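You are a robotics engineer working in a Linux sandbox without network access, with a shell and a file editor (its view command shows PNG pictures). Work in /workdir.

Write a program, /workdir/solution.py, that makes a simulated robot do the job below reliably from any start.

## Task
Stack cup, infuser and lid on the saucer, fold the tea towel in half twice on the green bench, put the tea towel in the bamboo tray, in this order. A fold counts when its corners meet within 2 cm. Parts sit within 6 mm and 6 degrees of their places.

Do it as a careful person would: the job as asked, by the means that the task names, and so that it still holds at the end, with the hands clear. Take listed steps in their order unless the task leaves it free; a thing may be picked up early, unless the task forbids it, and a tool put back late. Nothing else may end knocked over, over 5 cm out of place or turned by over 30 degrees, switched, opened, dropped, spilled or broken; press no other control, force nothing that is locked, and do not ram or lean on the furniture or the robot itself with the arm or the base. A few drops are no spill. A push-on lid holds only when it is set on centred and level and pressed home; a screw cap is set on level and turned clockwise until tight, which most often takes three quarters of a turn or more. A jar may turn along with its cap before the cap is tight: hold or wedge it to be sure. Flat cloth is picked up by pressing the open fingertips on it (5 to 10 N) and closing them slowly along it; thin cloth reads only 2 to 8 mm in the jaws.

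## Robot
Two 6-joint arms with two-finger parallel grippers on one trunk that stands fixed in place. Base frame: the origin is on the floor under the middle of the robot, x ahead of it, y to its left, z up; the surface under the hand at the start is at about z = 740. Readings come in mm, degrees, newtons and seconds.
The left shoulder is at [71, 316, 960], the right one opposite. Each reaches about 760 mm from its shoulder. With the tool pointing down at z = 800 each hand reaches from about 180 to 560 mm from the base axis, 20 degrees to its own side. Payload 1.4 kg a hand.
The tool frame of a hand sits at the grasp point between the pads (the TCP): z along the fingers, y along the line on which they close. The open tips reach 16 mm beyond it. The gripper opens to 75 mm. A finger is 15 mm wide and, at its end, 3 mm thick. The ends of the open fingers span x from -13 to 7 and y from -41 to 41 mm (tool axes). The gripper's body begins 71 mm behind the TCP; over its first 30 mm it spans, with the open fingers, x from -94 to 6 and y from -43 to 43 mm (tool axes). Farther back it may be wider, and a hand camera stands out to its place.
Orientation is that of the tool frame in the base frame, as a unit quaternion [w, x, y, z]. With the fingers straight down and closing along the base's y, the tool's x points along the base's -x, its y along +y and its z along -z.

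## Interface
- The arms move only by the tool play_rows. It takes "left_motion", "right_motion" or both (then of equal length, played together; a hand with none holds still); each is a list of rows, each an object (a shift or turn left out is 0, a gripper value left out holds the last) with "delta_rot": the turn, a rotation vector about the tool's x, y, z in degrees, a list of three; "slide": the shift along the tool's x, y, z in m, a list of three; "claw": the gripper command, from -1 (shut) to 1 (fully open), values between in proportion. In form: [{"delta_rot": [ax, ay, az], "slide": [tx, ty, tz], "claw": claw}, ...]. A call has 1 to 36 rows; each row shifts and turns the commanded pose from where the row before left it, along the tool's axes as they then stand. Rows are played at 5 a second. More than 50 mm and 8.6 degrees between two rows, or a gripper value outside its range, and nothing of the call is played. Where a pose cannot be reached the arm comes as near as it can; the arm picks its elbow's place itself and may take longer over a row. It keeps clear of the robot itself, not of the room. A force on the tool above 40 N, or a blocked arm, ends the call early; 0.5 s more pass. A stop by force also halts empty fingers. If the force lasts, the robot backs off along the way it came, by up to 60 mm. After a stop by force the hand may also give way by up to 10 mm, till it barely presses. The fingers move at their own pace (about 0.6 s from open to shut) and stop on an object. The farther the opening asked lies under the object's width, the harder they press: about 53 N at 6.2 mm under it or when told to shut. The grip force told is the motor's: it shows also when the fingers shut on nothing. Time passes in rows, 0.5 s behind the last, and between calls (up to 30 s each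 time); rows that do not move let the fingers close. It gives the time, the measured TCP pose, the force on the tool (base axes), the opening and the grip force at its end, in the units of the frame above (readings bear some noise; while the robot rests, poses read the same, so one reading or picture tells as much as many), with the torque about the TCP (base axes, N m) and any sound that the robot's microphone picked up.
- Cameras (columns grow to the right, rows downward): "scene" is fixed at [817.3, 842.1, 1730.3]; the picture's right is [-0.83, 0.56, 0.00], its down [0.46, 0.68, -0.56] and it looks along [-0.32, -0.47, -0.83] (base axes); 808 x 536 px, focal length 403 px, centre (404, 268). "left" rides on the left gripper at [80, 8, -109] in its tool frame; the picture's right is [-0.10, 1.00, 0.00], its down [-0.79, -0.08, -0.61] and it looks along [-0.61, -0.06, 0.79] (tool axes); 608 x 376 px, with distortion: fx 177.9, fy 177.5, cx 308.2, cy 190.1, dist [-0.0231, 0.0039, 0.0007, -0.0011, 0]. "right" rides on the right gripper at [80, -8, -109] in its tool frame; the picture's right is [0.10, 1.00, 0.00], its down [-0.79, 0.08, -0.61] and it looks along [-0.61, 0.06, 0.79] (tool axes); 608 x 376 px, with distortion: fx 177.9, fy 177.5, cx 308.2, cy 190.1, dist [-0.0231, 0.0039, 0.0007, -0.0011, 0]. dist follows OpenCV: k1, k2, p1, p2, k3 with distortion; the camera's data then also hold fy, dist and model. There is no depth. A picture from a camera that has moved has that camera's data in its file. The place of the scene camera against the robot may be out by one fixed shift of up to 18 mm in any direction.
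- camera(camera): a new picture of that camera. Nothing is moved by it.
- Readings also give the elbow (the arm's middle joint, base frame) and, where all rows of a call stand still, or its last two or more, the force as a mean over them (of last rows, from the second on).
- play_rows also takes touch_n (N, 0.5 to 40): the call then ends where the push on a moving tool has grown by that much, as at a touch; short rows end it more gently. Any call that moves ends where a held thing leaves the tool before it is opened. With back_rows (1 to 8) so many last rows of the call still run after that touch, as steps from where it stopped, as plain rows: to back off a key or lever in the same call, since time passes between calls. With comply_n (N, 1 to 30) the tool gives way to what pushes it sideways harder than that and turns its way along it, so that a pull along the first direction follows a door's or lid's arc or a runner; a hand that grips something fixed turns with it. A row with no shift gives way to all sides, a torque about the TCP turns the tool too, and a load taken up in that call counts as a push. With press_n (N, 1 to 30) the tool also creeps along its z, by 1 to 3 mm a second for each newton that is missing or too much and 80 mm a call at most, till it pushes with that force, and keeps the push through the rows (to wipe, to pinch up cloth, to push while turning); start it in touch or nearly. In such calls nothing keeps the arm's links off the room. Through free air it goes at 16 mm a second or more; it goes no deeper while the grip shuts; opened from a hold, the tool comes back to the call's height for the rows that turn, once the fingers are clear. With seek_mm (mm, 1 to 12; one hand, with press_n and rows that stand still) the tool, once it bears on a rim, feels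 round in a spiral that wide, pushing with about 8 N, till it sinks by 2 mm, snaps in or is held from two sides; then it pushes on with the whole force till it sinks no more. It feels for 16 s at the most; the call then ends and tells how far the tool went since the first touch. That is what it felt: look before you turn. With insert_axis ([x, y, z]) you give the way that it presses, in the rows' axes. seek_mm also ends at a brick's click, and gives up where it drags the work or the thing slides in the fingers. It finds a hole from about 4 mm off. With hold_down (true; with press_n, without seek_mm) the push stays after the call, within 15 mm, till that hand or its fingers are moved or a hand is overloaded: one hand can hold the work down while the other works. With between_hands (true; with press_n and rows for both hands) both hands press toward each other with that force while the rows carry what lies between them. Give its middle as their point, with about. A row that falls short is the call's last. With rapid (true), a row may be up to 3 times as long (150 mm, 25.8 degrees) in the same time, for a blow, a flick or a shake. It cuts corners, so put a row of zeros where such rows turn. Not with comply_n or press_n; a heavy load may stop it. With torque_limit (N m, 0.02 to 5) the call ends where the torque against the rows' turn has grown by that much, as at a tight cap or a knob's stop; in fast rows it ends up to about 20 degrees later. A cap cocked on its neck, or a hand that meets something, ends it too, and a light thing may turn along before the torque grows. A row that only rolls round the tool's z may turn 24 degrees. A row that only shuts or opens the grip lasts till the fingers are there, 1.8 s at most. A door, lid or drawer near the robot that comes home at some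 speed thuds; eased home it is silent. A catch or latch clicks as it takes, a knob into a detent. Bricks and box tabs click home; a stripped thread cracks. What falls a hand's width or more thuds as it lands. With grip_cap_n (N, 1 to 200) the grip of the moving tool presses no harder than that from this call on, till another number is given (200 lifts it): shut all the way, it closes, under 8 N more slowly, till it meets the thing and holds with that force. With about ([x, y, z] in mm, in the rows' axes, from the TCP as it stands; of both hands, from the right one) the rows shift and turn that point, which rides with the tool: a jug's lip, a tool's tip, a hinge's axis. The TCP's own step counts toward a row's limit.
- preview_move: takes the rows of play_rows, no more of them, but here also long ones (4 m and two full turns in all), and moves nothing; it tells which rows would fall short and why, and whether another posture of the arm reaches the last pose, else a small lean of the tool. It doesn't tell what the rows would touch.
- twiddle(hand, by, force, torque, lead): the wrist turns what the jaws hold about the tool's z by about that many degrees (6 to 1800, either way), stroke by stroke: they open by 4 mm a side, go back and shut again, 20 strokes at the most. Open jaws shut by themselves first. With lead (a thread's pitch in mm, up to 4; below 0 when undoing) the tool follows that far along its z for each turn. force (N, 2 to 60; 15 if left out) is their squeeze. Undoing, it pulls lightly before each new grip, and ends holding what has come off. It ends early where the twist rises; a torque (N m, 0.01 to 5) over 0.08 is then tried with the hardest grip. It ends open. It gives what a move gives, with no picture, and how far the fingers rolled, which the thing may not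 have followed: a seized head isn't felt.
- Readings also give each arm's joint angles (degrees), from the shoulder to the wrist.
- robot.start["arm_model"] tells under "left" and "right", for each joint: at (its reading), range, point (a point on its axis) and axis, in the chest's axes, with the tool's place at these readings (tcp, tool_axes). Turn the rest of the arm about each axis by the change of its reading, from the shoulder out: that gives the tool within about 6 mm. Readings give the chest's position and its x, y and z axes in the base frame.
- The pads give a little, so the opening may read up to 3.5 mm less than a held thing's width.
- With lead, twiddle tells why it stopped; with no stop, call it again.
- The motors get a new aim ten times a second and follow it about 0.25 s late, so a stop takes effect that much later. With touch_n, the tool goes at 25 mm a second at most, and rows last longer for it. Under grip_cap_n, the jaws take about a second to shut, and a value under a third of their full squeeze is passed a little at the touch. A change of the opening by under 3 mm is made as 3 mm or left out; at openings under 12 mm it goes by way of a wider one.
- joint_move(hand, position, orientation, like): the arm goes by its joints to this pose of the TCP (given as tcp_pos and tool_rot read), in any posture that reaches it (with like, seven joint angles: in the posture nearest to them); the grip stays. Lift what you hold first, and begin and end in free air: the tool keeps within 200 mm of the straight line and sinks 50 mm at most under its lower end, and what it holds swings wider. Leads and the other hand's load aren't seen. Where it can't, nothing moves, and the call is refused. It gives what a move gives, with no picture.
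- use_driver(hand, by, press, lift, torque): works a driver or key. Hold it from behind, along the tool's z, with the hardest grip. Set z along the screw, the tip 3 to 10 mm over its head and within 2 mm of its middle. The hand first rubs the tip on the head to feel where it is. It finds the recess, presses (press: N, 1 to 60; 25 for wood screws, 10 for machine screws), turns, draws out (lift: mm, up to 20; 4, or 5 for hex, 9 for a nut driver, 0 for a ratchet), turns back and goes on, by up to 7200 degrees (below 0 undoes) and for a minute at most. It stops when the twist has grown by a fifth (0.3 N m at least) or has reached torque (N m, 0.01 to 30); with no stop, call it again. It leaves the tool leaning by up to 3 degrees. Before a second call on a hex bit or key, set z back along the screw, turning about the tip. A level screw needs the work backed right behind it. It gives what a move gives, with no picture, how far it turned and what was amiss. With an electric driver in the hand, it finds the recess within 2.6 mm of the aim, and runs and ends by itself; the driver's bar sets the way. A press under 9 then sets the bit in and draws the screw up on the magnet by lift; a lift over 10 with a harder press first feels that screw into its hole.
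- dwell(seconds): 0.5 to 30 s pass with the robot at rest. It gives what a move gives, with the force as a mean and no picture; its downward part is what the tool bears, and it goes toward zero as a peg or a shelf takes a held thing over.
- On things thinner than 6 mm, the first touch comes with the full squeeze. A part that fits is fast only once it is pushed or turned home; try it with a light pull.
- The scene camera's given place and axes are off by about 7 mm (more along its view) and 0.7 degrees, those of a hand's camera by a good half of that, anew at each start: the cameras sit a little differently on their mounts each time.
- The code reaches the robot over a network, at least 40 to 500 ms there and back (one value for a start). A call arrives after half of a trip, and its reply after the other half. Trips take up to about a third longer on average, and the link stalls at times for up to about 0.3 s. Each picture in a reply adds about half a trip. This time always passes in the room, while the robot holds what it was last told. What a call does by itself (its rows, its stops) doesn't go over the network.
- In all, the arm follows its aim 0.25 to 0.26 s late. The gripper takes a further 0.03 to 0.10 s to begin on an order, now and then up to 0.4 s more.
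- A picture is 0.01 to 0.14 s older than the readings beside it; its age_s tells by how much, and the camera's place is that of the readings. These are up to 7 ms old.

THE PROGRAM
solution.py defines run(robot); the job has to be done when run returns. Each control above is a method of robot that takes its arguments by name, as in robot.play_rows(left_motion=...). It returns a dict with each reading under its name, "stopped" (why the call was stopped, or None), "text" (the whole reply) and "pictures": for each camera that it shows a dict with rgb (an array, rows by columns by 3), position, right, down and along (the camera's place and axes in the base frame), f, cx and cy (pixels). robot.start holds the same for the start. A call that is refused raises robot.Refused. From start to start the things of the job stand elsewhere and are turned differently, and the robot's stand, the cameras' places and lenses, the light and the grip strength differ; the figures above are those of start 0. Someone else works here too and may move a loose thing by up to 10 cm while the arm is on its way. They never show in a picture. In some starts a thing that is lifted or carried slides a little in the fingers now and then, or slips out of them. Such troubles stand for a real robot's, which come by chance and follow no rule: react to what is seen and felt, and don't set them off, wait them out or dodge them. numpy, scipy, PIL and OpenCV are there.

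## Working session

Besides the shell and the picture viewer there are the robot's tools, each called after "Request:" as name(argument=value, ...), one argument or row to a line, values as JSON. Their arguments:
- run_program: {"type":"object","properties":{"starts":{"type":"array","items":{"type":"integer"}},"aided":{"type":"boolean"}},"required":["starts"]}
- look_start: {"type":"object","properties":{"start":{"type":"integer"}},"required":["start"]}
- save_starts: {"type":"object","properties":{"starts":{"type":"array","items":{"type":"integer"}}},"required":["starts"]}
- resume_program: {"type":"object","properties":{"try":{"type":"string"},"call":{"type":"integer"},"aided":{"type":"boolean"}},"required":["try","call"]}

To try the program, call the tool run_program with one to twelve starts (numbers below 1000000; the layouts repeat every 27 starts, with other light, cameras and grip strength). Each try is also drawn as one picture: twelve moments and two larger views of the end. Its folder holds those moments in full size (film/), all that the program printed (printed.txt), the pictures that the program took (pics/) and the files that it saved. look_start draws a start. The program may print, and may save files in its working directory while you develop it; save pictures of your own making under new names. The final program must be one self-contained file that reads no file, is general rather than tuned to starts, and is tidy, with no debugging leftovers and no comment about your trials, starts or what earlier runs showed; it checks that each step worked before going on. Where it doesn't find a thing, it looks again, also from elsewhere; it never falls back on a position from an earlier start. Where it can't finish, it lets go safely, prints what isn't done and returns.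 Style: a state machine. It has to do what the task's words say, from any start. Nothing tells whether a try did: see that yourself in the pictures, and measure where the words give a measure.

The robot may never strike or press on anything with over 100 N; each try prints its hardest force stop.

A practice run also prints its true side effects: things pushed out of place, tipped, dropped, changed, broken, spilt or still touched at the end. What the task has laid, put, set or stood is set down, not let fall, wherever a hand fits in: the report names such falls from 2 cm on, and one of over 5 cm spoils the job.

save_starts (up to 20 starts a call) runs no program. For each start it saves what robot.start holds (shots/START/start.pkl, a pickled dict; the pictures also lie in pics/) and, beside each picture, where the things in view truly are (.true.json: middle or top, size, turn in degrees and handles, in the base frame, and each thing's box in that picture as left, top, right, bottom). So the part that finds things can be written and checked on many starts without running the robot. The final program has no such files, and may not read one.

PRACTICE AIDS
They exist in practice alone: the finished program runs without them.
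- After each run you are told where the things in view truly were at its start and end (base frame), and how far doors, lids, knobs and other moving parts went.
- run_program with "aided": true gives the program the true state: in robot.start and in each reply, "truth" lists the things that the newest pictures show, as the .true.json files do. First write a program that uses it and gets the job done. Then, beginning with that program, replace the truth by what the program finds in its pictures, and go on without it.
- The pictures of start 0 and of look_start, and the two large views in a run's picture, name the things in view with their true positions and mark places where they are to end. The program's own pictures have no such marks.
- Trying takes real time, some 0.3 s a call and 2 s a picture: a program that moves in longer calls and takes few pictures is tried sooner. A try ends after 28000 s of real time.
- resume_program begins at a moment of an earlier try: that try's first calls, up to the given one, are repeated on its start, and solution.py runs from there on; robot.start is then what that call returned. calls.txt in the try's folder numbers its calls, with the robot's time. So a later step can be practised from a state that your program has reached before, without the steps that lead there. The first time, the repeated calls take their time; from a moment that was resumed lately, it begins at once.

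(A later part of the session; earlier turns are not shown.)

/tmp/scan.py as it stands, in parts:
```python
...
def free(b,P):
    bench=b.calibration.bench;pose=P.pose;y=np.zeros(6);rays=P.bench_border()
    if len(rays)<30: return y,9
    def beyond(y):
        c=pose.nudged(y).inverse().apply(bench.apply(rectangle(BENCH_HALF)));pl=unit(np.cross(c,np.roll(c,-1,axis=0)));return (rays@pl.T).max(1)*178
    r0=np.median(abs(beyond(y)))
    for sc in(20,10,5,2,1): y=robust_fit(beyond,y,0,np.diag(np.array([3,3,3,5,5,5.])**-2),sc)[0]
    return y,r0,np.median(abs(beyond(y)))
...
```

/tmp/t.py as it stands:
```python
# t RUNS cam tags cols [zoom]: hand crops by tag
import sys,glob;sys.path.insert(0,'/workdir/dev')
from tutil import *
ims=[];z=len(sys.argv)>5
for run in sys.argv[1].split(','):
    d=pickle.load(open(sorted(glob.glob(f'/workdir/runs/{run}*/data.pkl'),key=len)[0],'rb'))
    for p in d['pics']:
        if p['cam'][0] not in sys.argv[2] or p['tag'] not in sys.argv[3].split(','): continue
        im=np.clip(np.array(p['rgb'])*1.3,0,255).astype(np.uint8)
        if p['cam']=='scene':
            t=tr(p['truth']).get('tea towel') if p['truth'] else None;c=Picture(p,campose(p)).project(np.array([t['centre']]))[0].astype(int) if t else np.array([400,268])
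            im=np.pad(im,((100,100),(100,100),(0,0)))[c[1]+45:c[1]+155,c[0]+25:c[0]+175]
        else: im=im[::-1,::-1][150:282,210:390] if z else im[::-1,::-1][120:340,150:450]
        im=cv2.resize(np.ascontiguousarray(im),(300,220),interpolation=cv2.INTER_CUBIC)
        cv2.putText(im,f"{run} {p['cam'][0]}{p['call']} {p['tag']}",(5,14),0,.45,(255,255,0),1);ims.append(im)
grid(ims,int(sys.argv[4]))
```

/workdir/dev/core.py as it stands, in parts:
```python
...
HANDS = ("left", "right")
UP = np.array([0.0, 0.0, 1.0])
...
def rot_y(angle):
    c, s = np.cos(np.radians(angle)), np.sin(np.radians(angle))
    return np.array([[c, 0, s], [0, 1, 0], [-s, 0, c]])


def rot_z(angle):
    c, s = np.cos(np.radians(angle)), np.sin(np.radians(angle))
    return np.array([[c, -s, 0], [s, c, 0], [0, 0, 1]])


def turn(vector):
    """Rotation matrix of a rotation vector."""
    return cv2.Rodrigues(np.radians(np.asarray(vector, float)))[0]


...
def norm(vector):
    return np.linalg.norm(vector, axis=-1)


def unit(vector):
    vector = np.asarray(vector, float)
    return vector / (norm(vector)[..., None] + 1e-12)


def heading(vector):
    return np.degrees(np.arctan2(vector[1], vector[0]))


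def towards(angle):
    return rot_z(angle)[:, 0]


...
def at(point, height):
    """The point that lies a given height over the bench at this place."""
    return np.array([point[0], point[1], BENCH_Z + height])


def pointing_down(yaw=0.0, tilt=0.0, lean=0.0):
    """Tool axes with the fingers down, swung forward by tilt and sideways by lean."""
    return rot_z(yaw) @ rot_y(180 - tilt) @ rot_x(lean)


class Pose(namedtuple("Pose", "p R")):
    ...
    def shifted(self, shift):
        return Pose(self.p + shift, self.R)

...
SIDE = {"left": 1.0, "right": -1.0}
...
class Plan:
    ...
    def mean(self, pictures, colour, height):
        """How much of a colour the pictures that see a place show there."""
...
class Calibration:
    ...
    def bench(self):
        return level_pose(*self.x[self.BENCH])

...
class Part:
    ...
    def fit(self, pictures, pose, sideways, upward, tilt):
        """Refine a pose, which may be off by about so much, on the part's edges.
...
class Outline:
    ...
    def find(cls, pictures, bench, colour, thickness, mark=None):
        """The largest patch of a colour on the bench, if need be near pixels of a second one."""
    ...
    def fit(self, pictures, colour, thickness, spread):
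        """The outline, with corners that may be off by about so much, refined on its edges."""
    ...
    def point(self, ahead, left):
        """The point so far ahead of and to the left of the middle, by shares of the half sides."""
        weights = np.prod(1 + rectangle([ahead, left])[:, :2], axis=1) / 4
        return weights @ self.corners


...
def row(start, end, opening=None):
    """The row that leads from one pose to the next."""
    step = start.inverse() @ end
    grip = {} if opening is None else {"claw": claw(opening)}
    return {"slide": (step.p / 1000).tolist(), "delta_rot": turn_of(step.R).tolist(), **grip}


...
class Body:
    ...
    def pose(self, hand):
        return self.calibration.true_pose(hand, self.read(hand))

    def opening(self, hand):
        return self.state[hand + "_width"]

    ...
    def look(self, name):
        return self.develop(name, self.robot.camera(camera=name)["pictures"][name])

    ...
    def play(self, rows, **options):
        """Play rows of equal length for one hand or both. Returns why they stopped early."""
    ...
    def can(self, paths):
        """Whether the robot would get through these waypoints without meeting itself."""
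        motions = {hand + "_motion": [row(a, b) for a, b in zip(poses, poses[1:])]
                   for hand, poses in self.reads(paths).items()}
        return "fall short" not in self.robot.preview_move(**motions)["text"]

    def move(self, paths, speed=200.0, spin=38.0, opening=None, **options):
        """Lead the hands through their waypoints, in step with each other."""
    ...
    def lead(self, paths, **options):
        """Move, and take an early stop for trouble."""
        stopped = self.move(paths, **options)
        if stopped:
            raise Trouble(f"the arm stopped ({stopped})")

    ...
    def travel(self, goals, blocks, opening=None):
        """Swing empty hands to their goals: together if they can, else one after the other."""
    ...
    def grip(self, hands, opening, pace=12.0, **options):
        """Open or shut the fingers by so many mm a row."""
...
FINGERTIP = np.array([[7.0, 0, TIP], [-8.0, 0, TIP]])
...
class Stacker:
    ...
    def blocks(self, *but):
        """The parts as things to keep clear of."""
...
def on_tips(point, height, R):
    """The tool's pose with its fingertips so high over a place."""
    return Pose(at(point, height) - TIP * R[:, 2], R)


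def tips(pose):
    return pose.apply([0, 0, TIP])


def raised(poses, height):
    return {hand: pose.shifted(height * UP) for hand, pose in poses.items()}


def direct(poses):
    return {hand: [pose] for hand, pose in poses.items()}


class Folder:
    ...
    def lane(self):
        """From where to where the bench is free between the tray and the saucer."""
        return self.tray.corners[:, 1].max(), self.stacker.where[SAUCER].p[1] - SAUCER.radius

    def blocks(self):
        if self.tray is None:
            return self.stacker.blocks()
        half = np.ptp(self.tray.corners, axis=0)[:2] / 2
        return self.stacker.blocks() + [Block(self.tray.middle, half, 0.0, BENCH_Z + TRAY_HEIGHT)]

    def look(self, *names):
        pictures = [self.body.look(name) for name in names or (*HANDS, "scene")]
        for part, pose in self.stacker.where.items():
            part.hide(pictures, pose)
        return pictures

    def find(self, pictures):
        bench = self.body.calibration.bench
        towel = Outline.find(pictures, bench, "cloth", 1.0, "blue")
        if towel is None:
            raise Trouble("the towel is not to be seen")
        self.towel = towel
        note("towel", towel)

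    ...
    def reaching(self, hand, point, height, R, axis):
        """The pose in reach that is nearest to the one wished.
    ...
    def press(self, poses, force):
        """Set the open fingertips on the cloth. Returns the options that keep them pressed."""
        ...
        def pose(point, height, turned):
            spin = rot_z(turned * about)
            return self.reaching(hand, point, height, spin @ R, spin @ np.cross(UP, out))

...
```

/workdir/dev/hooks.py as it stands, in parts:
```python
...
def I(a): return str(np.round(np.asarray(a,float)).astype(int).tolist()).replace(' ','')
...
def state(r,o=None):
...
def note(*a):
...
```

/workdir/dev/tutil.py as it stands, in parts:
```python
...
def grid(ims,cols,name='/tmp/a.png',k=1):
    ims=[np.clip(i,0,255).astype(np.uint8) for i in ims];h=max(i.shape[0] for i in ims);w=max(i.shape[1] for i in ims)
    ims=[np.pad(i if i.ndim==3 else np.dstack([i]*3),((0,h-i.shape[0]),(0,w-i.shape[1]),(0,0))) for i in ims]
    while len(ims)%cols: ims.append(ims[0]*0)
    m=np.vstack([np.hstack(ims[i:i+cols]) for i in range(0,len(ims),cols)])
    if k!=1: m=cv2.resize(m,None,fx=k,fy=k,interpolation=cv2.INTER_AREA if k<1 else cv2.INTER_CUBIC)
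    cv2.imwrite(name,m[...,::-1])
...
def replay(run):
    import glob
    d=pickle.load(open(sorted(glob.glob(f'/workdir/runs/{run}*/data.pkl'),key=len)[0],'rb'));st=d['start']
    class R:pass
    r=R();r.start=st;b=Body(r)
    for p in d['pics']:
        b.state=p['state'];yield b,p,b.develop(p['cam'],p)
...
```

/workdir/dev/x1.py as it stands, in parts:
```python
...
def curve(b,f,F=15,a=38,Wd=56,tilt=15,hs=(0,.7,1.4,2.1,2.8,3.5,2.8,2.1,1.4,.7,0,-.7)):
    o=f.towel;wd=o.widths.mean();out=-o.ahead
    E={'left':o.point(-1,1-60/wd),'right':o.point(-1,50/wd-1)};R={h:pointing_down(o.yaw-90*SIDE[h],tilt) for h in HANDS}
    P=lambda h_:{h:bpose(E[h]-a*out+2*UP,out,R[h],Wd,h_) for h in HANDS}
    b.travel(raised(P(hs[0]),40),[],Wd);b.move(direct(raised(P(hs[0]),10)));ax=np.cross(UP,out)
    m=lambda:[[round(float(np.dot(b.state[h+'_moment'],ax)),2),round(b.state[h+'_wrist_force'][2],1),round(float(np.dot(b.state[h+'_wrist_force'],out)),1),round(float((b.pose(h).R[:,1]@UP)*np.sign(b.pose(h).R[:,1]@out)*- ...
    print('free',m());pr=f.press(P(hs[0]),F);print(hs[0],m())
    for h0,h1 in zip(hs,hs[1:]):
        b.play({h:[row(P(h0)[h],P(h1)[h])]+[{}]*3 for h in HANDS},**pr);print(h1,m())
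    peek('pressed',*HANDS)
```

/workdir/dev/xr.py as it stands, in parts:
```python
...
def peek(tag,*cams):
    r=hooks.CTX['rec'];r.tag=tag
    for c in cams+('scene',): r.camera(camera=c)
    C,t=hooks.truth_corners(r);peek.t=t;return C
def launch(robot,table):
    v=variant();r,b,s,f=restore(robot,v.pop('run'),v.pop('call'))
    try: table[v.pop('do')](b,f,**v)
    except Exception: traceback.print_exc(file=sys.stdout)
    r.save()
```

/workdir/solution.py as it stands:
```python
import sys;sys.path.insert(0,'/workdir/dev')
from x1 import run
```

```bash
cd /workdir
cat > dev/x4.py <<'EOF'
from xr import *
def W(b): return [b.opening(h) for h in HANDS]
def m1(C): return '?' if C is None else f"right{I(C[0]-C[1])} left{I(C[3]-C[2])} at {I(C[[0,3],:2])}"
def m2(C): return '?' if C is None else f"x{I(C[:,0]-C[:,0].mean())} y{I(C[:,1]-C[:,1].mean())} z{I(C[:,2]-740)} GAP {max(norm(a-c) for a in C for c in C):.0f}"
LAY=((1,72,1,30),(1,48,1,-2),(.545,45,.72,0),(.28,42,.38,0),(0,52,0,16),(0,35,0,7),(0,0,0,6))
def fold1(b,f,tilt=15,spine=305,F=7,trail=10):
    o=f.towel;share=1-70/o.widths.mean();way=towards(180);X=np.array([0,1.,0])
    pt=lambda o,h:o.point(0,share*SIDE[h])
    P={h:f.reaching(h,pt(o,h),0,pointing_down(o.yaw-90*SIDE[h],tilt),o.ahead) for h in HANDS}
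    b.travel({h:f.reaching(h,tips(P[h]),85,P[h].R,X) for h in HANDS},f.blocks(),48)
    for h,p in zip(HANDS,f.look(*HANDS)): P[h]=on_tips(pt(o.fit([p],'cloth',1.0,4.0),h),0,P[h].R)
    pr=f.press(P,F);b.grip(HANDS,0,10,**pr);print('w',W(b),len(b.robot.log))
    G={h:on_tips(tips(b.pose(h)),0,P[h].R) for h in HANDS};mid=sum(map(tips,G.values()))/2;hang=o.depths.mean()/2-19
    right,left=f.lane;end=np.array([max(spine,b.calibration.bench.p[0]-330),min(mid[1],(right+left)/2),0])
    S=[(end-(a*hang+r)*way,c*hang+z,1,k>3) for k,(a,r,c,z) in enumerate(LAY)];S[:0]=(mid,60,0,0),(.6*mid+.4*S[0][0],hang-10,.5,0)
    paths={h:[] for h in HANDS}
    for place,z,turned,tr in S:
        spin=rot_z(-turned*o.yaw)
        for h in HANDS:
            off=spin@(tips(G[h])-mid);paths[h].append(f.reaching(h,place+off+1.5*unit(off),z,rot_y(-trail*tr)@spin@G[h].R,X))
    print([[round(np.degrees(np.arcsin(p.R[0,2]))) for p in paths[h]] for h in HANDS],b.can(paths))
    b.lead({h:p[:-2] for h,p in paths.items()},speed=120);b.lead({h:p[-2:] for h,p in paths.items()},speed=70)
    b.grip(HANDS,26);b.move({h:[b.pose(h).shifted(6*way+45*UP)] for h in HANDS},speed=150);f.folds=1
    b.travel({h:f.reaching(h,[380,end[1]+(300 if h=='left' else -230)],150,pointing_down(-30*(h=='left'),12),towards(0)) for h in HANDS},f.blocks(),50)
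    f.find(f.look());note('FOLDED',f.towel);print(len(b.robot.log),m1(peek('off')),peek.t['top_z'])
def bpose(inner,out,R,width,h):
    lean=turn(np.degrees(np.arcsin(h/(max(width,22)+1.5)))*np.cross(UP,out));R=lean@R
    low=FINGERTIP[np.argmin((FINGERTIP@R.T)[:,2])]
    return Pose(inner+width/2*(lean@out)-R@low,R)
def bite(b,f,inner,out,R,Wd,h,F=14,hand='right',goal=.4,step=.45,stages=(.8,.62,.45)):
    ax=np.cross(UP,out);P=lambda w,h:bpose(inner+2*UP,out,R,w,h)
    b.move({hand:[P(Wd,h).shifted(25*UP)]},opening=Wd);free=np.dot(b.state[hand+'_moment'],ax);pr=f.press({hand:P(Wd,h)},F);log=[]
    def share(w): return (np.dot(b.state[hand+'_moment'],ax)-free-.015*np.dot(b.state[hand+'_wrist_force'],out)*1)/(b.state[hand+'_wrist_force'][2]*(w+3)/2000)
    def balance(w,h,n):
        for _ in range(n):
            m=share(w);log.append(f'{w:.0f}/{h:.1f}:{m:.1f}')
            if abs(m-goal)<.4: break
            h1=h+step*np.sign(m-goal)*min(1,abs(m-goal)/.6);b.play({hand:[row(P(w,h),P(w,h1))]+[{}]*2},**pr);h=h1
        return h
    h=balance(Wd,h,10);w=Wd;C0=peek('pressed',hand)
    for w1 in [s*Wd for s in stages]+[0]:
        for _ in range(4):
            ws=np.linspace(w,w1,1+max(2,int((w-w1)/4)));ps=[P(max(x,4),h) for x in ws]
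            st=b.play({hand:list(map(row,ps,ps[1:],ws[1:]))+[{}]*2},**pr)
            if not st: break
            log.append('!');w=b.opening(hand)
        w=w1
        if w: h=balance(w,h,2)
    C=peek('bitten',hand);print(len(b.robot.log),' '.join(log),'w',b.opening(hand),'moved',I((C-C0)@out),'tip',I(tips(b.pose(hand))-inner))
def end_bite(b,f,a=37,tilt=10,Wd=50,h=1.7,across=0,**k):
    hand='right';o=f.towel;out=towards(o.yaw-90);R=pointing_down(o.yaw,tilt)
    b.travel({hand:bpose(o.point(across,-1)-a*out,out,R,Wd,h).shifted(75*UP)},f.blocks(),Wd)
    o=o.fit(f.look(hand),'cloth',3.0,4.0);out=towards(o.yaw-90);R=pointing_down(o.yaw,tilt);inner=o.point(across,-1)-a*out
    bite(b,f,inner,out,R,Wd,h,**k);f.bitten=(inner,out,R,a);note('bitten')
def zlay(b,f,y0=None,x0=None,speed=120,fwd=((-40,1,25),(-10,1,-2),(60,1,-30),(150,1,-100),(240,1,-200),(245,1,-232)),back=((190,165),(120,118),(55,62),(12,24),(0,12)),cams=('right','left'),off=(0,0)):
    hand='right';inner,out,R,a=f.bitten;L=f.size[1]-a;way=np.array([0,1.,0]);X=np.array([1.,0,0]);spin=rot_z(-90-heading(out));R=spin@R
    hem=np.array([x0 or inner[0],y0 or f.lane[0]+45,0]);ps=lambda p,z,R=R:f.reaching(hand,p,z,R,X)
    path=[ps(inner,50,spin.T@R),ps(inner+40*way,200),ps(hem-20*way,340)]+[ps(hem+r*way,k*L+z) for r,k,z in fwd]
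    print([round(np.degrees(np.arcsin(p.R[1,2]))) for p in path],[round(np.degrees(np.arcsin(p.R[0,2]))) for p in path])
    b.lead({hand:path[:4]},speed=speed);C=peek('hang',*cams);print('hang',len(b.robot.log),b.opening(hand),I(C-tips(b.pose(hand))))
    b.lead({hand:path[4:]},speed=speed);C=peek('laid',*cams);print('laid',len(b.robot.log),I(C[[3,2]]-hem-740*UP));f.laid=C[[3,2]];note('laid')
    zback(b,f,back,speed,cams,off)
def zback(b,f,back=((190,165),(120,118),(55,62),(12,24),(0,12)),speed=120,cams=('right','left'),off=(0,0)):
    hand='right';inner,out,R,a=f.bitten;C=f.laid;X=np.array([1.,0,0])
    R=rot_z(-90-heading(out))@R;way=np.array([0,1.,0]);ps=lambda p,z:f.reaching(hand,p,z,R,X)
    end=np.array([C[:,0].mean()-77+off[0],C[:,1].mean()+a+off[1],0])
    b.lead({hand:[ps(end+r*way,z) for r,z in back]},speed=speed);C=peek('placed',*cams);print('placed',len(b.robot.log),m2(C))
    P=lambda w:bpose(at(end,9),-way,R,w,0);ws=np.linspace(4,44,7);q=list(map(P,ws));b.play({hand:list(map(row,q,q[1:],ws[1:]))+[{}]*2});print('open',m2(peek('open',*cams)))
    b.move({hand:[b.pose(hand).shifted(75*UP)]},speed=100);C=peek('off',*cams);print('off',len(b.robot.log),m2(C),peek.t['top_z']);f.folds=2;note('off')
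def seq(b,f,steps):
    for name,k in steps: globals()[name](b,f,**k)
def run(robot): launch(robot,globals())
EOF
printf "import sys;sys.path.insert(0,'/workdir/dev')\nfrom x4 import run\n" > solution.py
cat > dev/queue.txt <<'EOF'
dict(run='070_start17',call=10,do='seq',steps=[('fold1',{}),('end_bite',{}),('zlay',{})])
EOF
```

```text
(no output)
```

Request:
resume_program(
  try="070_start17",
  call=10,
  aided=true,
)

```text
start 17: the program ran to its end; ended at 84 s after 62 calls; force stops 0; side effects: none; picture: runs/079_start17/film.png
truly, at the start (base frame, mm): saucer middle [460.0, 343.0, 748.0], turned -80.0 degrees; infuser cup middle [242.0, 377.0, 776.0], turned 62.0 degrees; steel infuser middle [599.0, 383.0, 769.0], turned 141.0 degrees; cup lid middle [731.0, 358.0, 755.0], turned 56.0 degrees; tea towel middle [378.0, -3.0, 741.0], its own corners [[230.0, -234.0, 741.0], [540.0, -228.0, 741.0], [529.0, 230.0, 741.0], [215.0, 221.0, 743.0]], 99% lying open; green bench top [545.0, 0.0, 740.0], turned -90.0 degrees; linen tray top [395.0, -370.0, 745.0], turned -90.0 degrees; bamboo tray middle [395.0, -370.0, 755.0], turned -90.0 degrees
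truly, at the end (base frame, mm): saucer middle [460.0, 343.0, 748.0], turned -80.0 degrees; infuser cup middle [242.0, 377.0, 776.0], turned 62.0 degrees; steel infuser middle [599.0, 383.0, 769.0], turned 141.0 degrees; cup lid middle [731.0, 358.0, 755.0], turned 56.0 degrees; tea towel middle [382.0, -96.0, 748.0], its own corners [[454.0, -166.0, 744.0], [459.0, -182.0, 751.0], [496.0, -194.0, 741.0], [453.0, -219.0, 741.0]], 29% lying open; green bench top [545.0, 0.0, 740.0], turned -90.0 degrees; linen tray top [395.0, -370.0, 745.0], turned -90.0 degrees; bamboo tray middle [395.0, -370.0, 755.0], turned -90.0 degrees
VARIANT dict(run='070_start17',call=10,do='seq',steps=[('fold1',{}),('end_bite',{}),('zlay',{})])
w [2.7, 2.4] 21
[[0, 0, 0, 0, 0, 0, 10, 10, 10], [0, 0, 0, 0, 0, 0, 10, 10, 10]] True
[31 39] FOLDED [373,-5] yaw 0.6 d[158,158] w[459,458]
31 right[-6,-1,-1] left[-1,-1,-2] at [[442,-231],[445,225]] 754.0
52 50/1.7:-0.3 50/1.2:0.1 40/1.2:0.5 31/1.2:0.9 31/1.6:0.7 22/1.6:0.8 w 5.1 moved [-6,0,3,4] tip [7,-6,2]
[0, 0, 0, 15, 0, 43, 25, 5, 0] [10, 10, 25, 40, 40, 15, 10, 10, 10]
hang 56 4.8 [[44,-31,7],[44,-40,15],[110,-35,-400],[111,-31,-408]]
laid 60 [[84,9,1],[122,32,6]]
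placed 64 x[-11,-9,32,-12] y[20,11,-3,-29] z[6,7,1,1] GAP 51
open x[-12,-6,31,-12] y[24,7,-3,-29] z[5,14,1,1] GAP 53
off 72 x[-12,-7,31,-12] y[24,8,-4,-29] z[4,11,1,1] GAP 53 795.0
```

```bash
cd /workdir; python3 /tmp/t.py 079 rs pressed,bitten,hang,laid,placed,open,off 4
```

```text
(no output)
```

View /tmp/a.png

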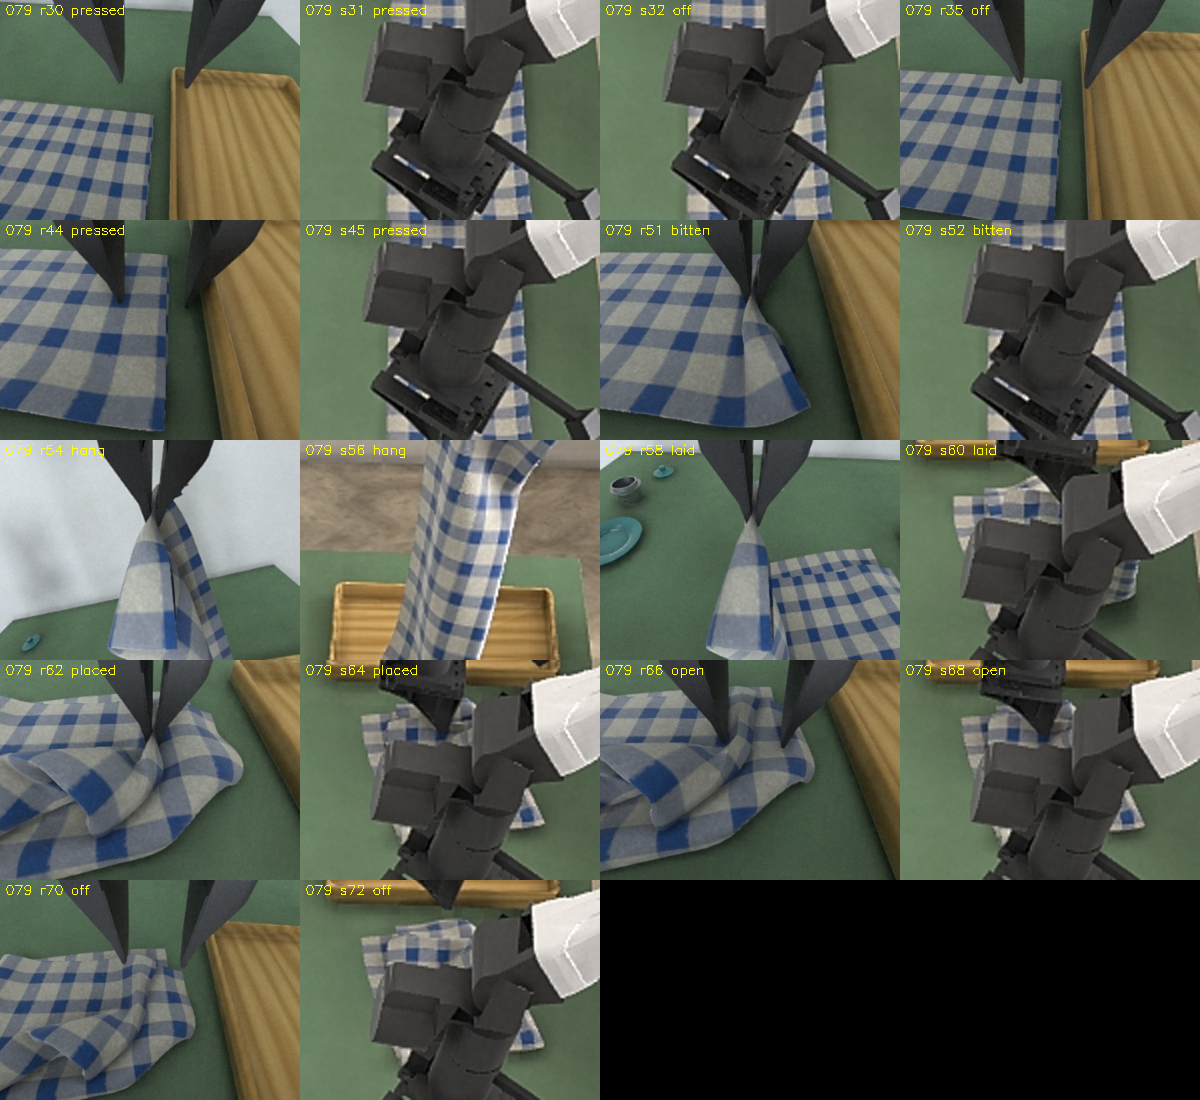

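```bash
cd /workdir
cat >> dev/x4.py <<'EOF'
def bites(b,f,inner,out,R,Wd,h0,F=14,goal=.4,step=.45,stages=(.8,.62,.45),cams=None):
    hands=list(inner);ax=np.cross(UP,out);P=lambda k,w,h:bpose(inner[k]+2*UP,out,R[k],w,h);H={k:h0 for k in hands};cams=cams or hands
    b.move({k:[P(k,Wd,h0).shifted(25*UP)] for k in hands},opening=Wd);free={k:np.dot(b.state[k+'_moment'],ax) for k in hands}
    pr=f.press({k:P(k,Wd,h0) for k in hands},F);log={k:[] for k in hands}
    def share(k,w): return (np.dot(b.state[k+'_moment'],ax)-free[k]-.015*np.dot(b.state[k+'_wrist_force'],out))/(max(8,b.state[k+'_wrist_force'][2])*(w+3)/2000)
    def balance(w,n):
        for _ in range(n):
            m={k:share(k,w)-goal for k in hands}
            for k in hands: log[k].append(f'{w:.0f}/{H[k]:.1f}:{m[k]+goal:.1f}')
            if max(map(abs,m.values()))<.4: break
            H1={k:H[k]+step*np.clip(m[k]/.6,-1,1)*(abs(m[k])>=.4) for k in hands}
            b.play({k:[row(P(k,w,H[k]),P(k,w,H1[k]))]+[{}]*2 for k in hands},**pr);H.update(H1)
    balance(Wd,10);w=Wd;C0=peek('pressed',*cams)
    for w1 in [s*Wd for s in stages]+[0]:
        for _ in range(4):
            ws=np.linspace(w,w1,1+max(2,int((w-w1)/4)));ps={k:[P(k,max(x,4),H[k]) for x in ws] for k in hands}
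            st=b.play({k:list(map(row,p,p[1:],ws[1:]))+[{}]*2 for k,p in ps.items()},**pr)
            if not st: break
            log[hands[0]].append('!');w=max(b.opening(k) for k in hands)
        w=w1
        if w: balance(w,2)
    C=peek('bitten',*cams)
    for k in hands: print(k,' '.join(log[k]),'w',b.opening(k),'tip',I(tips(b.pose(k))-inner[k]))
    print(len(b.robot.log),'moved',I((C-C0)@out),'side',I((C-C0)@ax))
def bite2(b,f,a=37,tilt=15,Wd=50,h=1.7,ino=30,ins=25,**k):
    o=f.towel;out=-o.ahead;wd=o.widths.mean();share={'left':1-2*ino/wd,'right':2*ins/wd-1}
    R={k_:pointing_down(o.yaw-90*SIDE[k_],tilt) for k_ in HANDS}
    b.travel({k_:bpose(o.point(-1,share[k_])-a*out,out,R[k_],Wd,h).shifted(70*UP) for k_ in HANDS},f.blocks(),Wd)
    inner={k_:o.fit([p],'cloth',3.0,4.0).point(-1,share[k_])-a*out for k_,p in zip(HANDS,f.look(*HANDS))}
    bites(b,f,inner,out,R,Wd,h,**k);f.bitten=({k_:at(tips(b.pose(k_)),0) for k_ in HANDS},out,R,a,ino);note('bitten')
def place2(b,f,mid,z,yaw=0,lean=0):
    inner,out,R,a,ino=f.bitten;spin=rot_z(180-heading(out)+yaw);c=sum(inner.values())/2;Y=np.array([0,1.,0])
    return {h:f.reaching(h,mid+spin@(inner[h]-c)*1.01,z,rot_y(lean)@spin@R[h],Y) for h in HANDS}
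def go(b,ps,**k): b.lead({h:[p[h] for p in ps] for h in HANDS},**k)
def z2(b,f,speed=100,fwd=((-35,1,25),(-10,1,-2),(55,1,-30),(130,1,-95),(170,1,-150)),cams=('left',),**k):
    inner,out,R,a,ino=f.bitten;L=f.size[0]-a;X=np.array([1.,0,0]);c=sum(inner.values())/2;hem=np.array([f.near_hem+10,c[1],0])
    ps=[place2(b,f,c,50,heading(out)-180),place2(b,f,c+20*X,170)]+[place2(b,f,hem+r*X,k_*L+z) for r,k_,z in fwd]
    go(b,ps[:3],speed=speed);C=peek('hang',*cams);print('hang',len(b.robot.log),W(b),I(C-tips(b.pose('left'))))
    go(b,ps[3:],speed=speed);C=peek('laid',*cams);print('laid',len(b.robot.log),I(C[[2,1]]-hem-740*UP));f.laid=C[[2,1]];note('laid')
    zb2(b,f,speed=speed,cams=cams,**k)
def zb2(b,f,back=((105,118),(60,78),(18,32),(0,12)),speed=100,cams=('left',),off=(0,0),opening=44):
    inner,out,R,a,ino=f.bitten;C=f.laid;X=np.array([1.,0,0]);half=norm(inner['left']-inner['right'])/2
    end=np.array([C[:,0].min()+a+off[0],C[:,1].max()-ino-half+off[1],0])
    go(b,[place2(b,f,end+r*X,z) for r,z in back],speed=speed);C=peek('placed',*cams);print('placed',len(b.robot.log),m2(C))
    ws=np.linspace(4,opening,7);q={h:[bpose(at(end,9),-X,b.pose(h).R,w,0) for w in ws] for h in HANDS};b.play({h:list(map(row,p,p[1:],ws[1:]))+[{}]*2 for h,p in q.items()});print('open',m2(peek('open',*cams)))
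    b.move({h:[b.pose(h).shifted(75*UP)] for h in HANDS},speed=100);C=peek('off',*HANDS);print('off',len(b.robot.log),m2(C),peek.t['top_z']);f.folds=2;note('off')
EOF
cat > dev/queue.txt <<'EOF'
dict(run='070_start17',call=60,do='seq',steps=[('bite2',{}),('z2',{})])
EOF
```

```text
(no output)
```

Request:
resume_program(
  try="070_start17",
  call=60,
  aided=true,
)

```text
start 17: the program ran to its end; ended at 118 s after 43 calls; force stops 0; side effects: none; picture: runs/080_start17/film.png
truly, at the start (base frame, mm): saucer middle [460.0, 343.0, 748.0], turned -80.0 degrees; infuser cup middle [242.0, 377.0, 776.0], turned 62.0 degrees; steel infuser middle [599.0, 383.0, 769.0], turned 141.0 degrees; cup lid middle [731.0, 358.0, 755.0], turned 56.0 degrees; tea towel middle [378.0, -3.0, 741.0], its own corners [[230.0, -234.0, 741.0], [540.0, -228.0, 741.0], [529.0, 230.0, 741.0], [215.0, 221.0, 743.0]], 99% lying open; green bench top [545.0, 0.0, 740.0], turned -90.0 degrees; linen tray top [395.0, -370.0, 745.0], turned -90.0 degrees; bamboo tray middle [395.0, -370.0, 755.0], turned -90.0 degrees
truly, at the end (base frame, mm): saucer middle [460.0, 343.0, 748.0], turned -80.0 degrees; infuser cup middle [242.0, 377.0, 776.0], turned 62.0 degrees; steel infuser middle [599.0, 383.0, 769.0], turned 141.0 degrees; cup lid middle [731.0, 358.0, 755.0], turned 56.0 degrees; tea towel middle [354.0, 6.0, 745.0], its own corners [[288.0, 117.0, 752.0], [257.0, 78.0, 746.0], [291.0, 122.0, 741.0], [280.0, 125.0, 757.0]], 29% lying open; green bench top [545.0, 0.0, 740.0], turned -90.0 degrees; linen tray top [395.0, -370.0, 745.0], turned -90.0 degrees; bamboo tray middle [395.0, -370.0, 755.0], turned -90.0 degrees
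VARIANT dict(run='070_start17',call=60,do='seq',steps=[('bite2',{}),('z2',{})])
left 50/1.7:0.8 50/2.0:-0.2 50/1.6:0.8 50/1.6:0.9 50/2.0:-0.2 50/1.5:0.9 50/1.9:0.1 40/1.9:0.8 40/2.2:0.7 31/2.2:0.7 22/2.2:0.0 w 3.6 tip [-4,-9,3]
right 50/1.7:-0.5 50/1.2:0.8 50/1.6:-0.1 50/1.2:0.9 50/1.6:-0.2 50/1.1:1.1 50/1.6:0.1 40/1.6:0.9 40/1.9:0.3 31/1.9:0.7 22/1.9:0.8 w 6.0 tip [-6,8,3]
87 moved [-29,8,13,-19] side [11,-1,-3,30]
hang 90 [3.3, 4.2] [[-2,26,6],[0,17,-298],[16,53,-277],[-2,20,26]]
laid 93 [[-2,130,1],[-39,89,8]]
placed 96 x[12,-31,3,15] y[10,-29,16,4] z[16,7,1,37] GAP 64
open x[9,-22,11,1] y[7,-33,12,15] z[12,6,1,18] GAP 55
off 103 x[9,-22,12,1] y[7,-33,12,15] z[12,6,1,17] GAP 56 773.0
```

```bash
cd /workdir; python3 /tmp/t.py 080 lr pressed,bitten,hang,laid,placed,open,off 4
```

```text
(no output)
```

View /tmp/a.png

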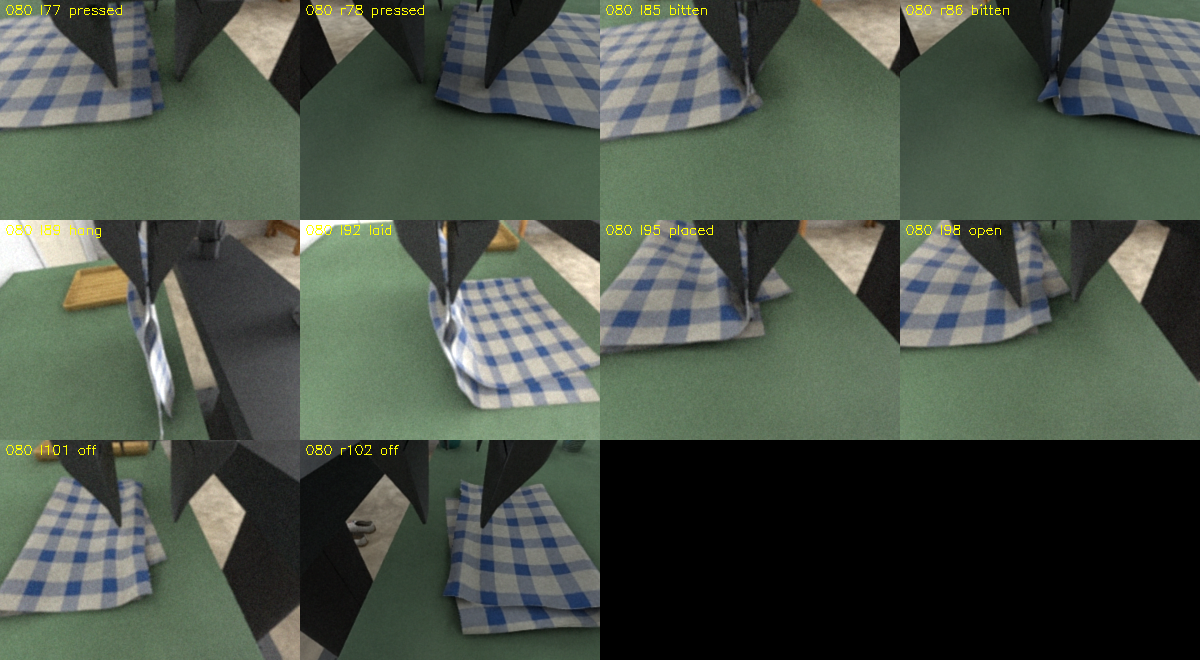

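```bash
cd /workdir; cat > /tmp/zz.py <<'EOF'
# zz RUN cams tags cols : strong zoom at the fingertips
import sys,glob;sys.path.insert(0,'/workdir/dev')
from tutil import *
ims=[]
for run in sys.argv[1].split(','):
    d=pickle.load(open(sorted(glob.glob(f'/workdir/runs/{run}*/data.pkl'),key=len)[0],'rb'))
    for p in d['pics']:
        if p['cam'][0] not in sys.argv[2] or p['tag'] not in sys.argv[3].split(','): continue
        im=np.clip((np.array(p['rgb'])/255.)**.8*300,0,255).astype(np.uint8)[::-1,::-1][170:260,240:360]
        im=cv2.resize(np.ascontiguousarray(im),(400,300),interpolation=cv2.INTER_LANCZOS4)
        cv2.putText(im,f"{run} {p['cam'][0]}{p['call']} {p['tag']}",(5,14),0,.45,(255,255,0),1);ims.append(im)
grid(ims,int(sys.argv[4]))
EOF
python3 /tmp/zz.py 080 lr pressed,bitten,hang,placed 3
```

```text
(no output)
```

View /tmp/a.png

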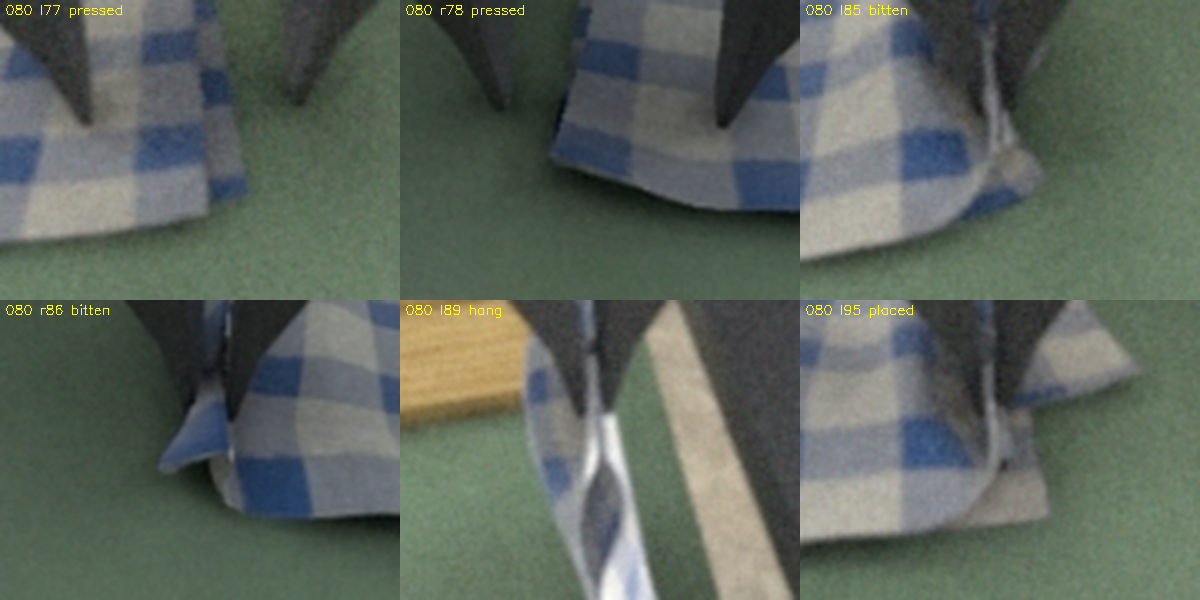

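```bash
cd /workdir
cat >> dev/x4.py <<'EOF'
def level(b,P,pr,Wd,free,n=8,tol=.45):
    """lean pressed hands until both fingers bear; returns log"""
    log=[];H={k:0. for k in P};prev={k:0 for k in P};step={k:.5 for k in P}
    for _ in range(n):
        rows={};m={}
        for k,p in P.items():
            out=unit(p.R[:,1]*[1,1,0]);ax=np.cross(UP,out)
            m[k]=(np.dot(b.state[k+'_moment'],ax)-free[k]-.015*np.dot(b.state[k+'_wrist_force'],out))/(max(6,b.state[k+'_wrist_force'][2])*(Wd+3)/2000)
            if m[k]*prev[k]<0: step[k]*=.6
            prev[k]=m[k];d=step[k]*np.sign(m[k])*(abs(m[k])>tol);H[k]+=d
            rows[k]=[{'delta_rot':(np.degrees(d/Wd)*ax@p.R).tolist()}]+[{}]*2
        log.append('/'.join(f'{x:.1f}' for x in m.values()))
        if max(map(abs,m.values()))<=tol: break
        b.play(rows,**pr)
    return ' '.join(log)+' h '+'/'.join(f'{x:.1f}' for x in H.values())
def pb(b,f,trials,away=True):
    h='left';o=f.towel
    if away: b.move({'right':[b.pose('right').shifted(np.array([-40,-130,60.]))]})
    for k in trials:
        F,pace,tilt,Wd,bal,ino=[k.get(*a) for a in(('F',14),('pace',10),('tilt',22),('W',48),('bal',1),('ino',35))]
        C0=peek('before');c=(C0[[0,1]].mean(0)+C0[[2,3]].mean(0))/2;a=unit(C0[2]-C0[3])
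        P={h:on_tips(c-ino*np.cross(UP,a)+k.get('dx',0)*a,0,pointing_down(heading(a)-90,tilt))};ax=np.cross(UP,unit(P[h].R[:,1]*[1,1,0]))
        b.move(direct(raised(P,30)),opening=Wd);free={h:np.dot(b.state[h+'_moment'],ax)};pr=f.press(P,F);lg=level(b,P,pr,Wd,free,8 if bal else 1,.45 if bal else 9)
        if 'cap' in k: b.play({h:[{'claw':-1}]+[{}]*15},grip_cap_n=k['cap'],**pr);b.play({h:[{}]*2},grip_cap_n=200,**pr)
        else: b.grip([h],0,pace,**pr)
        C=peek('pinched',h);d=(C-C0)@a
        print(k,'stag',I((C0[[0,1]]-C0[[3,2]])@a),I((C0[[0,1]]-C0[[3,2]])[:,1]),lg,'w',b.opening(h),'| bottom',I(d[[0,1]]),'top',I(d[[3,2]]),'tip',I((tips(b.pose(h))-tips(P[h]))@a))
        b.grip([h],Wd,pace,**pr);b.move({h:[P[h].shifted(40*UP)]})
EOF
cat > dev/queue.txt <<'EOF'
dict(run='070_start17',call=60,do='pb',trials=[{},dict(pace=3),dict(F=25),dict(tilt=3)])
dict(run='070_start17',call=60,do='pb',trials=[dict(tilt=3),dict(pace=48),dict(F=25,pace=3),dict(tilt=40)])
EOF
```

```text
(no output)
```

Request:
resume_program(
  try="070_start17",
  call=60,
  aided=true,
)

```text
start 17: the program ran to its end; ended at 136 s after 51 calls; force stops 0; side effects: none; picture: runs/081_start17/film.png
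truly, at the start (base frame, mm): saucer middle [460.0, 343.0, 748.0], turned -80.0 degrees; infuser cup middle [242.0, 377.0, 776.0], turned 62.0 degrees; steel infuser middle [599.0, 383.0, 769.0], turned 141.0 degrees; cup lid middle [731.0, 358.0, 755.0], turned 56.0 degrees; tea towel middle [378.0, -3.0, 741.0], its own corners [[230.0, -234.0, 741.0], [540.0, -228.0, 741.0], [529.0, 230.0, 741.0], [215.0, 221.0, 743.0]], 99% lying open; green bench top [545.0, 0.0, 740.0], turned -90.0 degrees; linen tray top [395.0, -370.0, 745.0], turned -90.0 degrees; bamboo tray middle [395.0, -370.0, 755.0], turned -90.0 degrees
truly, at the end (base frame, mm): saucer middle [460.0, 343.0, 748.0], turned -80.0 degrees; infuser cup middle [242.0, 377.0, 776.0], turned 62.0 degrees; steel infuser middle [599.0, 383.0, 769.0], turned 141.0 degrees; cup lid middle [731.0, 358.0, 755.0], turned 56.0 degrees; tea towel middle [458.0, 3.0, 742.0], its own corners [[310.0, 115.0, 741.0], [614.0, 107.0, 741.0], [604.0, 117.0, 742.0], [322.0, 122.0, 745.0]], 50% lying open; green bench top [545.0, 0.0, 740.0], turned -90.0 degrees; bamboo tray middle [395.0, -370.0, 755.0], turned -90.0 degrees
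VARIANT dict(run='070_start17',call=60,do='pb',trials=[{},dict(pace=3),dict(F=25),dict(tilt=3)])
{} stag [-9,-13] [-8,8] -0.5 -0.4 h -0.5 w 2.1 | bottom [27,-18] top [40,-28] tip 0
{'pace': 3} stag [-18,-3] [-9,2] -0.1 h 0.0 w 5.1 | bottom [27,-20] top [26,-24] tip 2
{'F': 25} stag [-14,1] [-8,-1] -0.5 -0.3 h -0.5 w 4.2 | bottom [22,-16] top [28,-16] tip 2
{'tilt': 3} stag [-17,0] [-8,-2] 0.5 0.2 h 0.5 w 3.9 | bottom [15,-15] top [11,-27] tip -1
```

Request:
resume_program(
  try="070_start17",
  call=60,
  aided=true,
)

```text
start 17: the program ran to its end; ended at 135 s after 47 calls; force stops 0; side effects: none; picture: runs/082_start17/film.png
truly, at the start (base frame, mm): saucer middle [460.0, 343.0, 748.0], turned -80.0 degrees; infuser cup middle [242.0, 377.0, 776.0], turned 62.0 degrees; steel infuser middle [599.0, 383.0, 769.0], turned 141.0 degrees; cup lid middle [731.0, 358.0, 755.0], turned 56.0 degrees; tea towel middle [378.0, -3.0, 741.0], its own corners [[230.0, -234.0, 741.0], [540.0, -228.0, 741.0], [529.0, 230.0, 741.0], [215.0, 221.0, 743.0]], 99% lying open; green bench top [545.0, 0.0, 740.0], turned -90.0 degrees; linen tray top [395.0, -370.0, 745.0], turned -90.0 degrees; bamboo tray middle [395.0, -370.0, 755.0], turned -90.0 degrees
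truly, at the end (base frame, mm): saucer middle [460.0, 343.0, 748.0], turned -80.0 degrees; infuser cup middle [242.0, 377.0, 776.0], turned 62.0 degrees; steel infuser middle [599.0, 383.0, 769.0], turned 141.0 degrees; cup lid middle [731.0, 358.0, 755.0], turned 56.0 degrees; tea towel middle [458.0, -8.0, 742.0], its own corners [[306.0, 105.0, 741.0], [614.0, 97.0, 741.0], [615.0, 96.0, 743.0], [322.0, 114.0, 744.0]], 51% lying open; green bench top [545.0, 0.0, 740.0], turned -90.0 degrees; linen tray top [395.0, -370.0, 745.0], turned -90.0 degrees; bamboo tray middle [395.0, -370.0, 755.0], turned -90.0 degrees
VARIANT dict(run='070_start17',call=60,do='pb',trials=[dict(tilt=3),dict(pace=48),dict(F=25,pace=3),dict(tilt=40)])
{'tilt': 3} stag [-9,-13] [-8,8] 0.3 h 0.0 w 3.3 | bottom [25,-22] top [34,-31] tip -1
{'pace': 48} stag [-17,-3] [-9,1] -0.5 0.2 h -0.5 w 8.7 | bottom [17,-13] top [18,-12] tip 1
{'F': 25, 'pace': 3} stag [-18,-2] [-9,0] -0.2 h 0.0 w 7.8 | bottom [25,-11] top [27,-11] tip 4
{'tilt': 40} stag [-19,-1] [-9,0] -0.1 h 0.0 w 8.4 | bottom [26,-12] top [27,-13] tip 4
```

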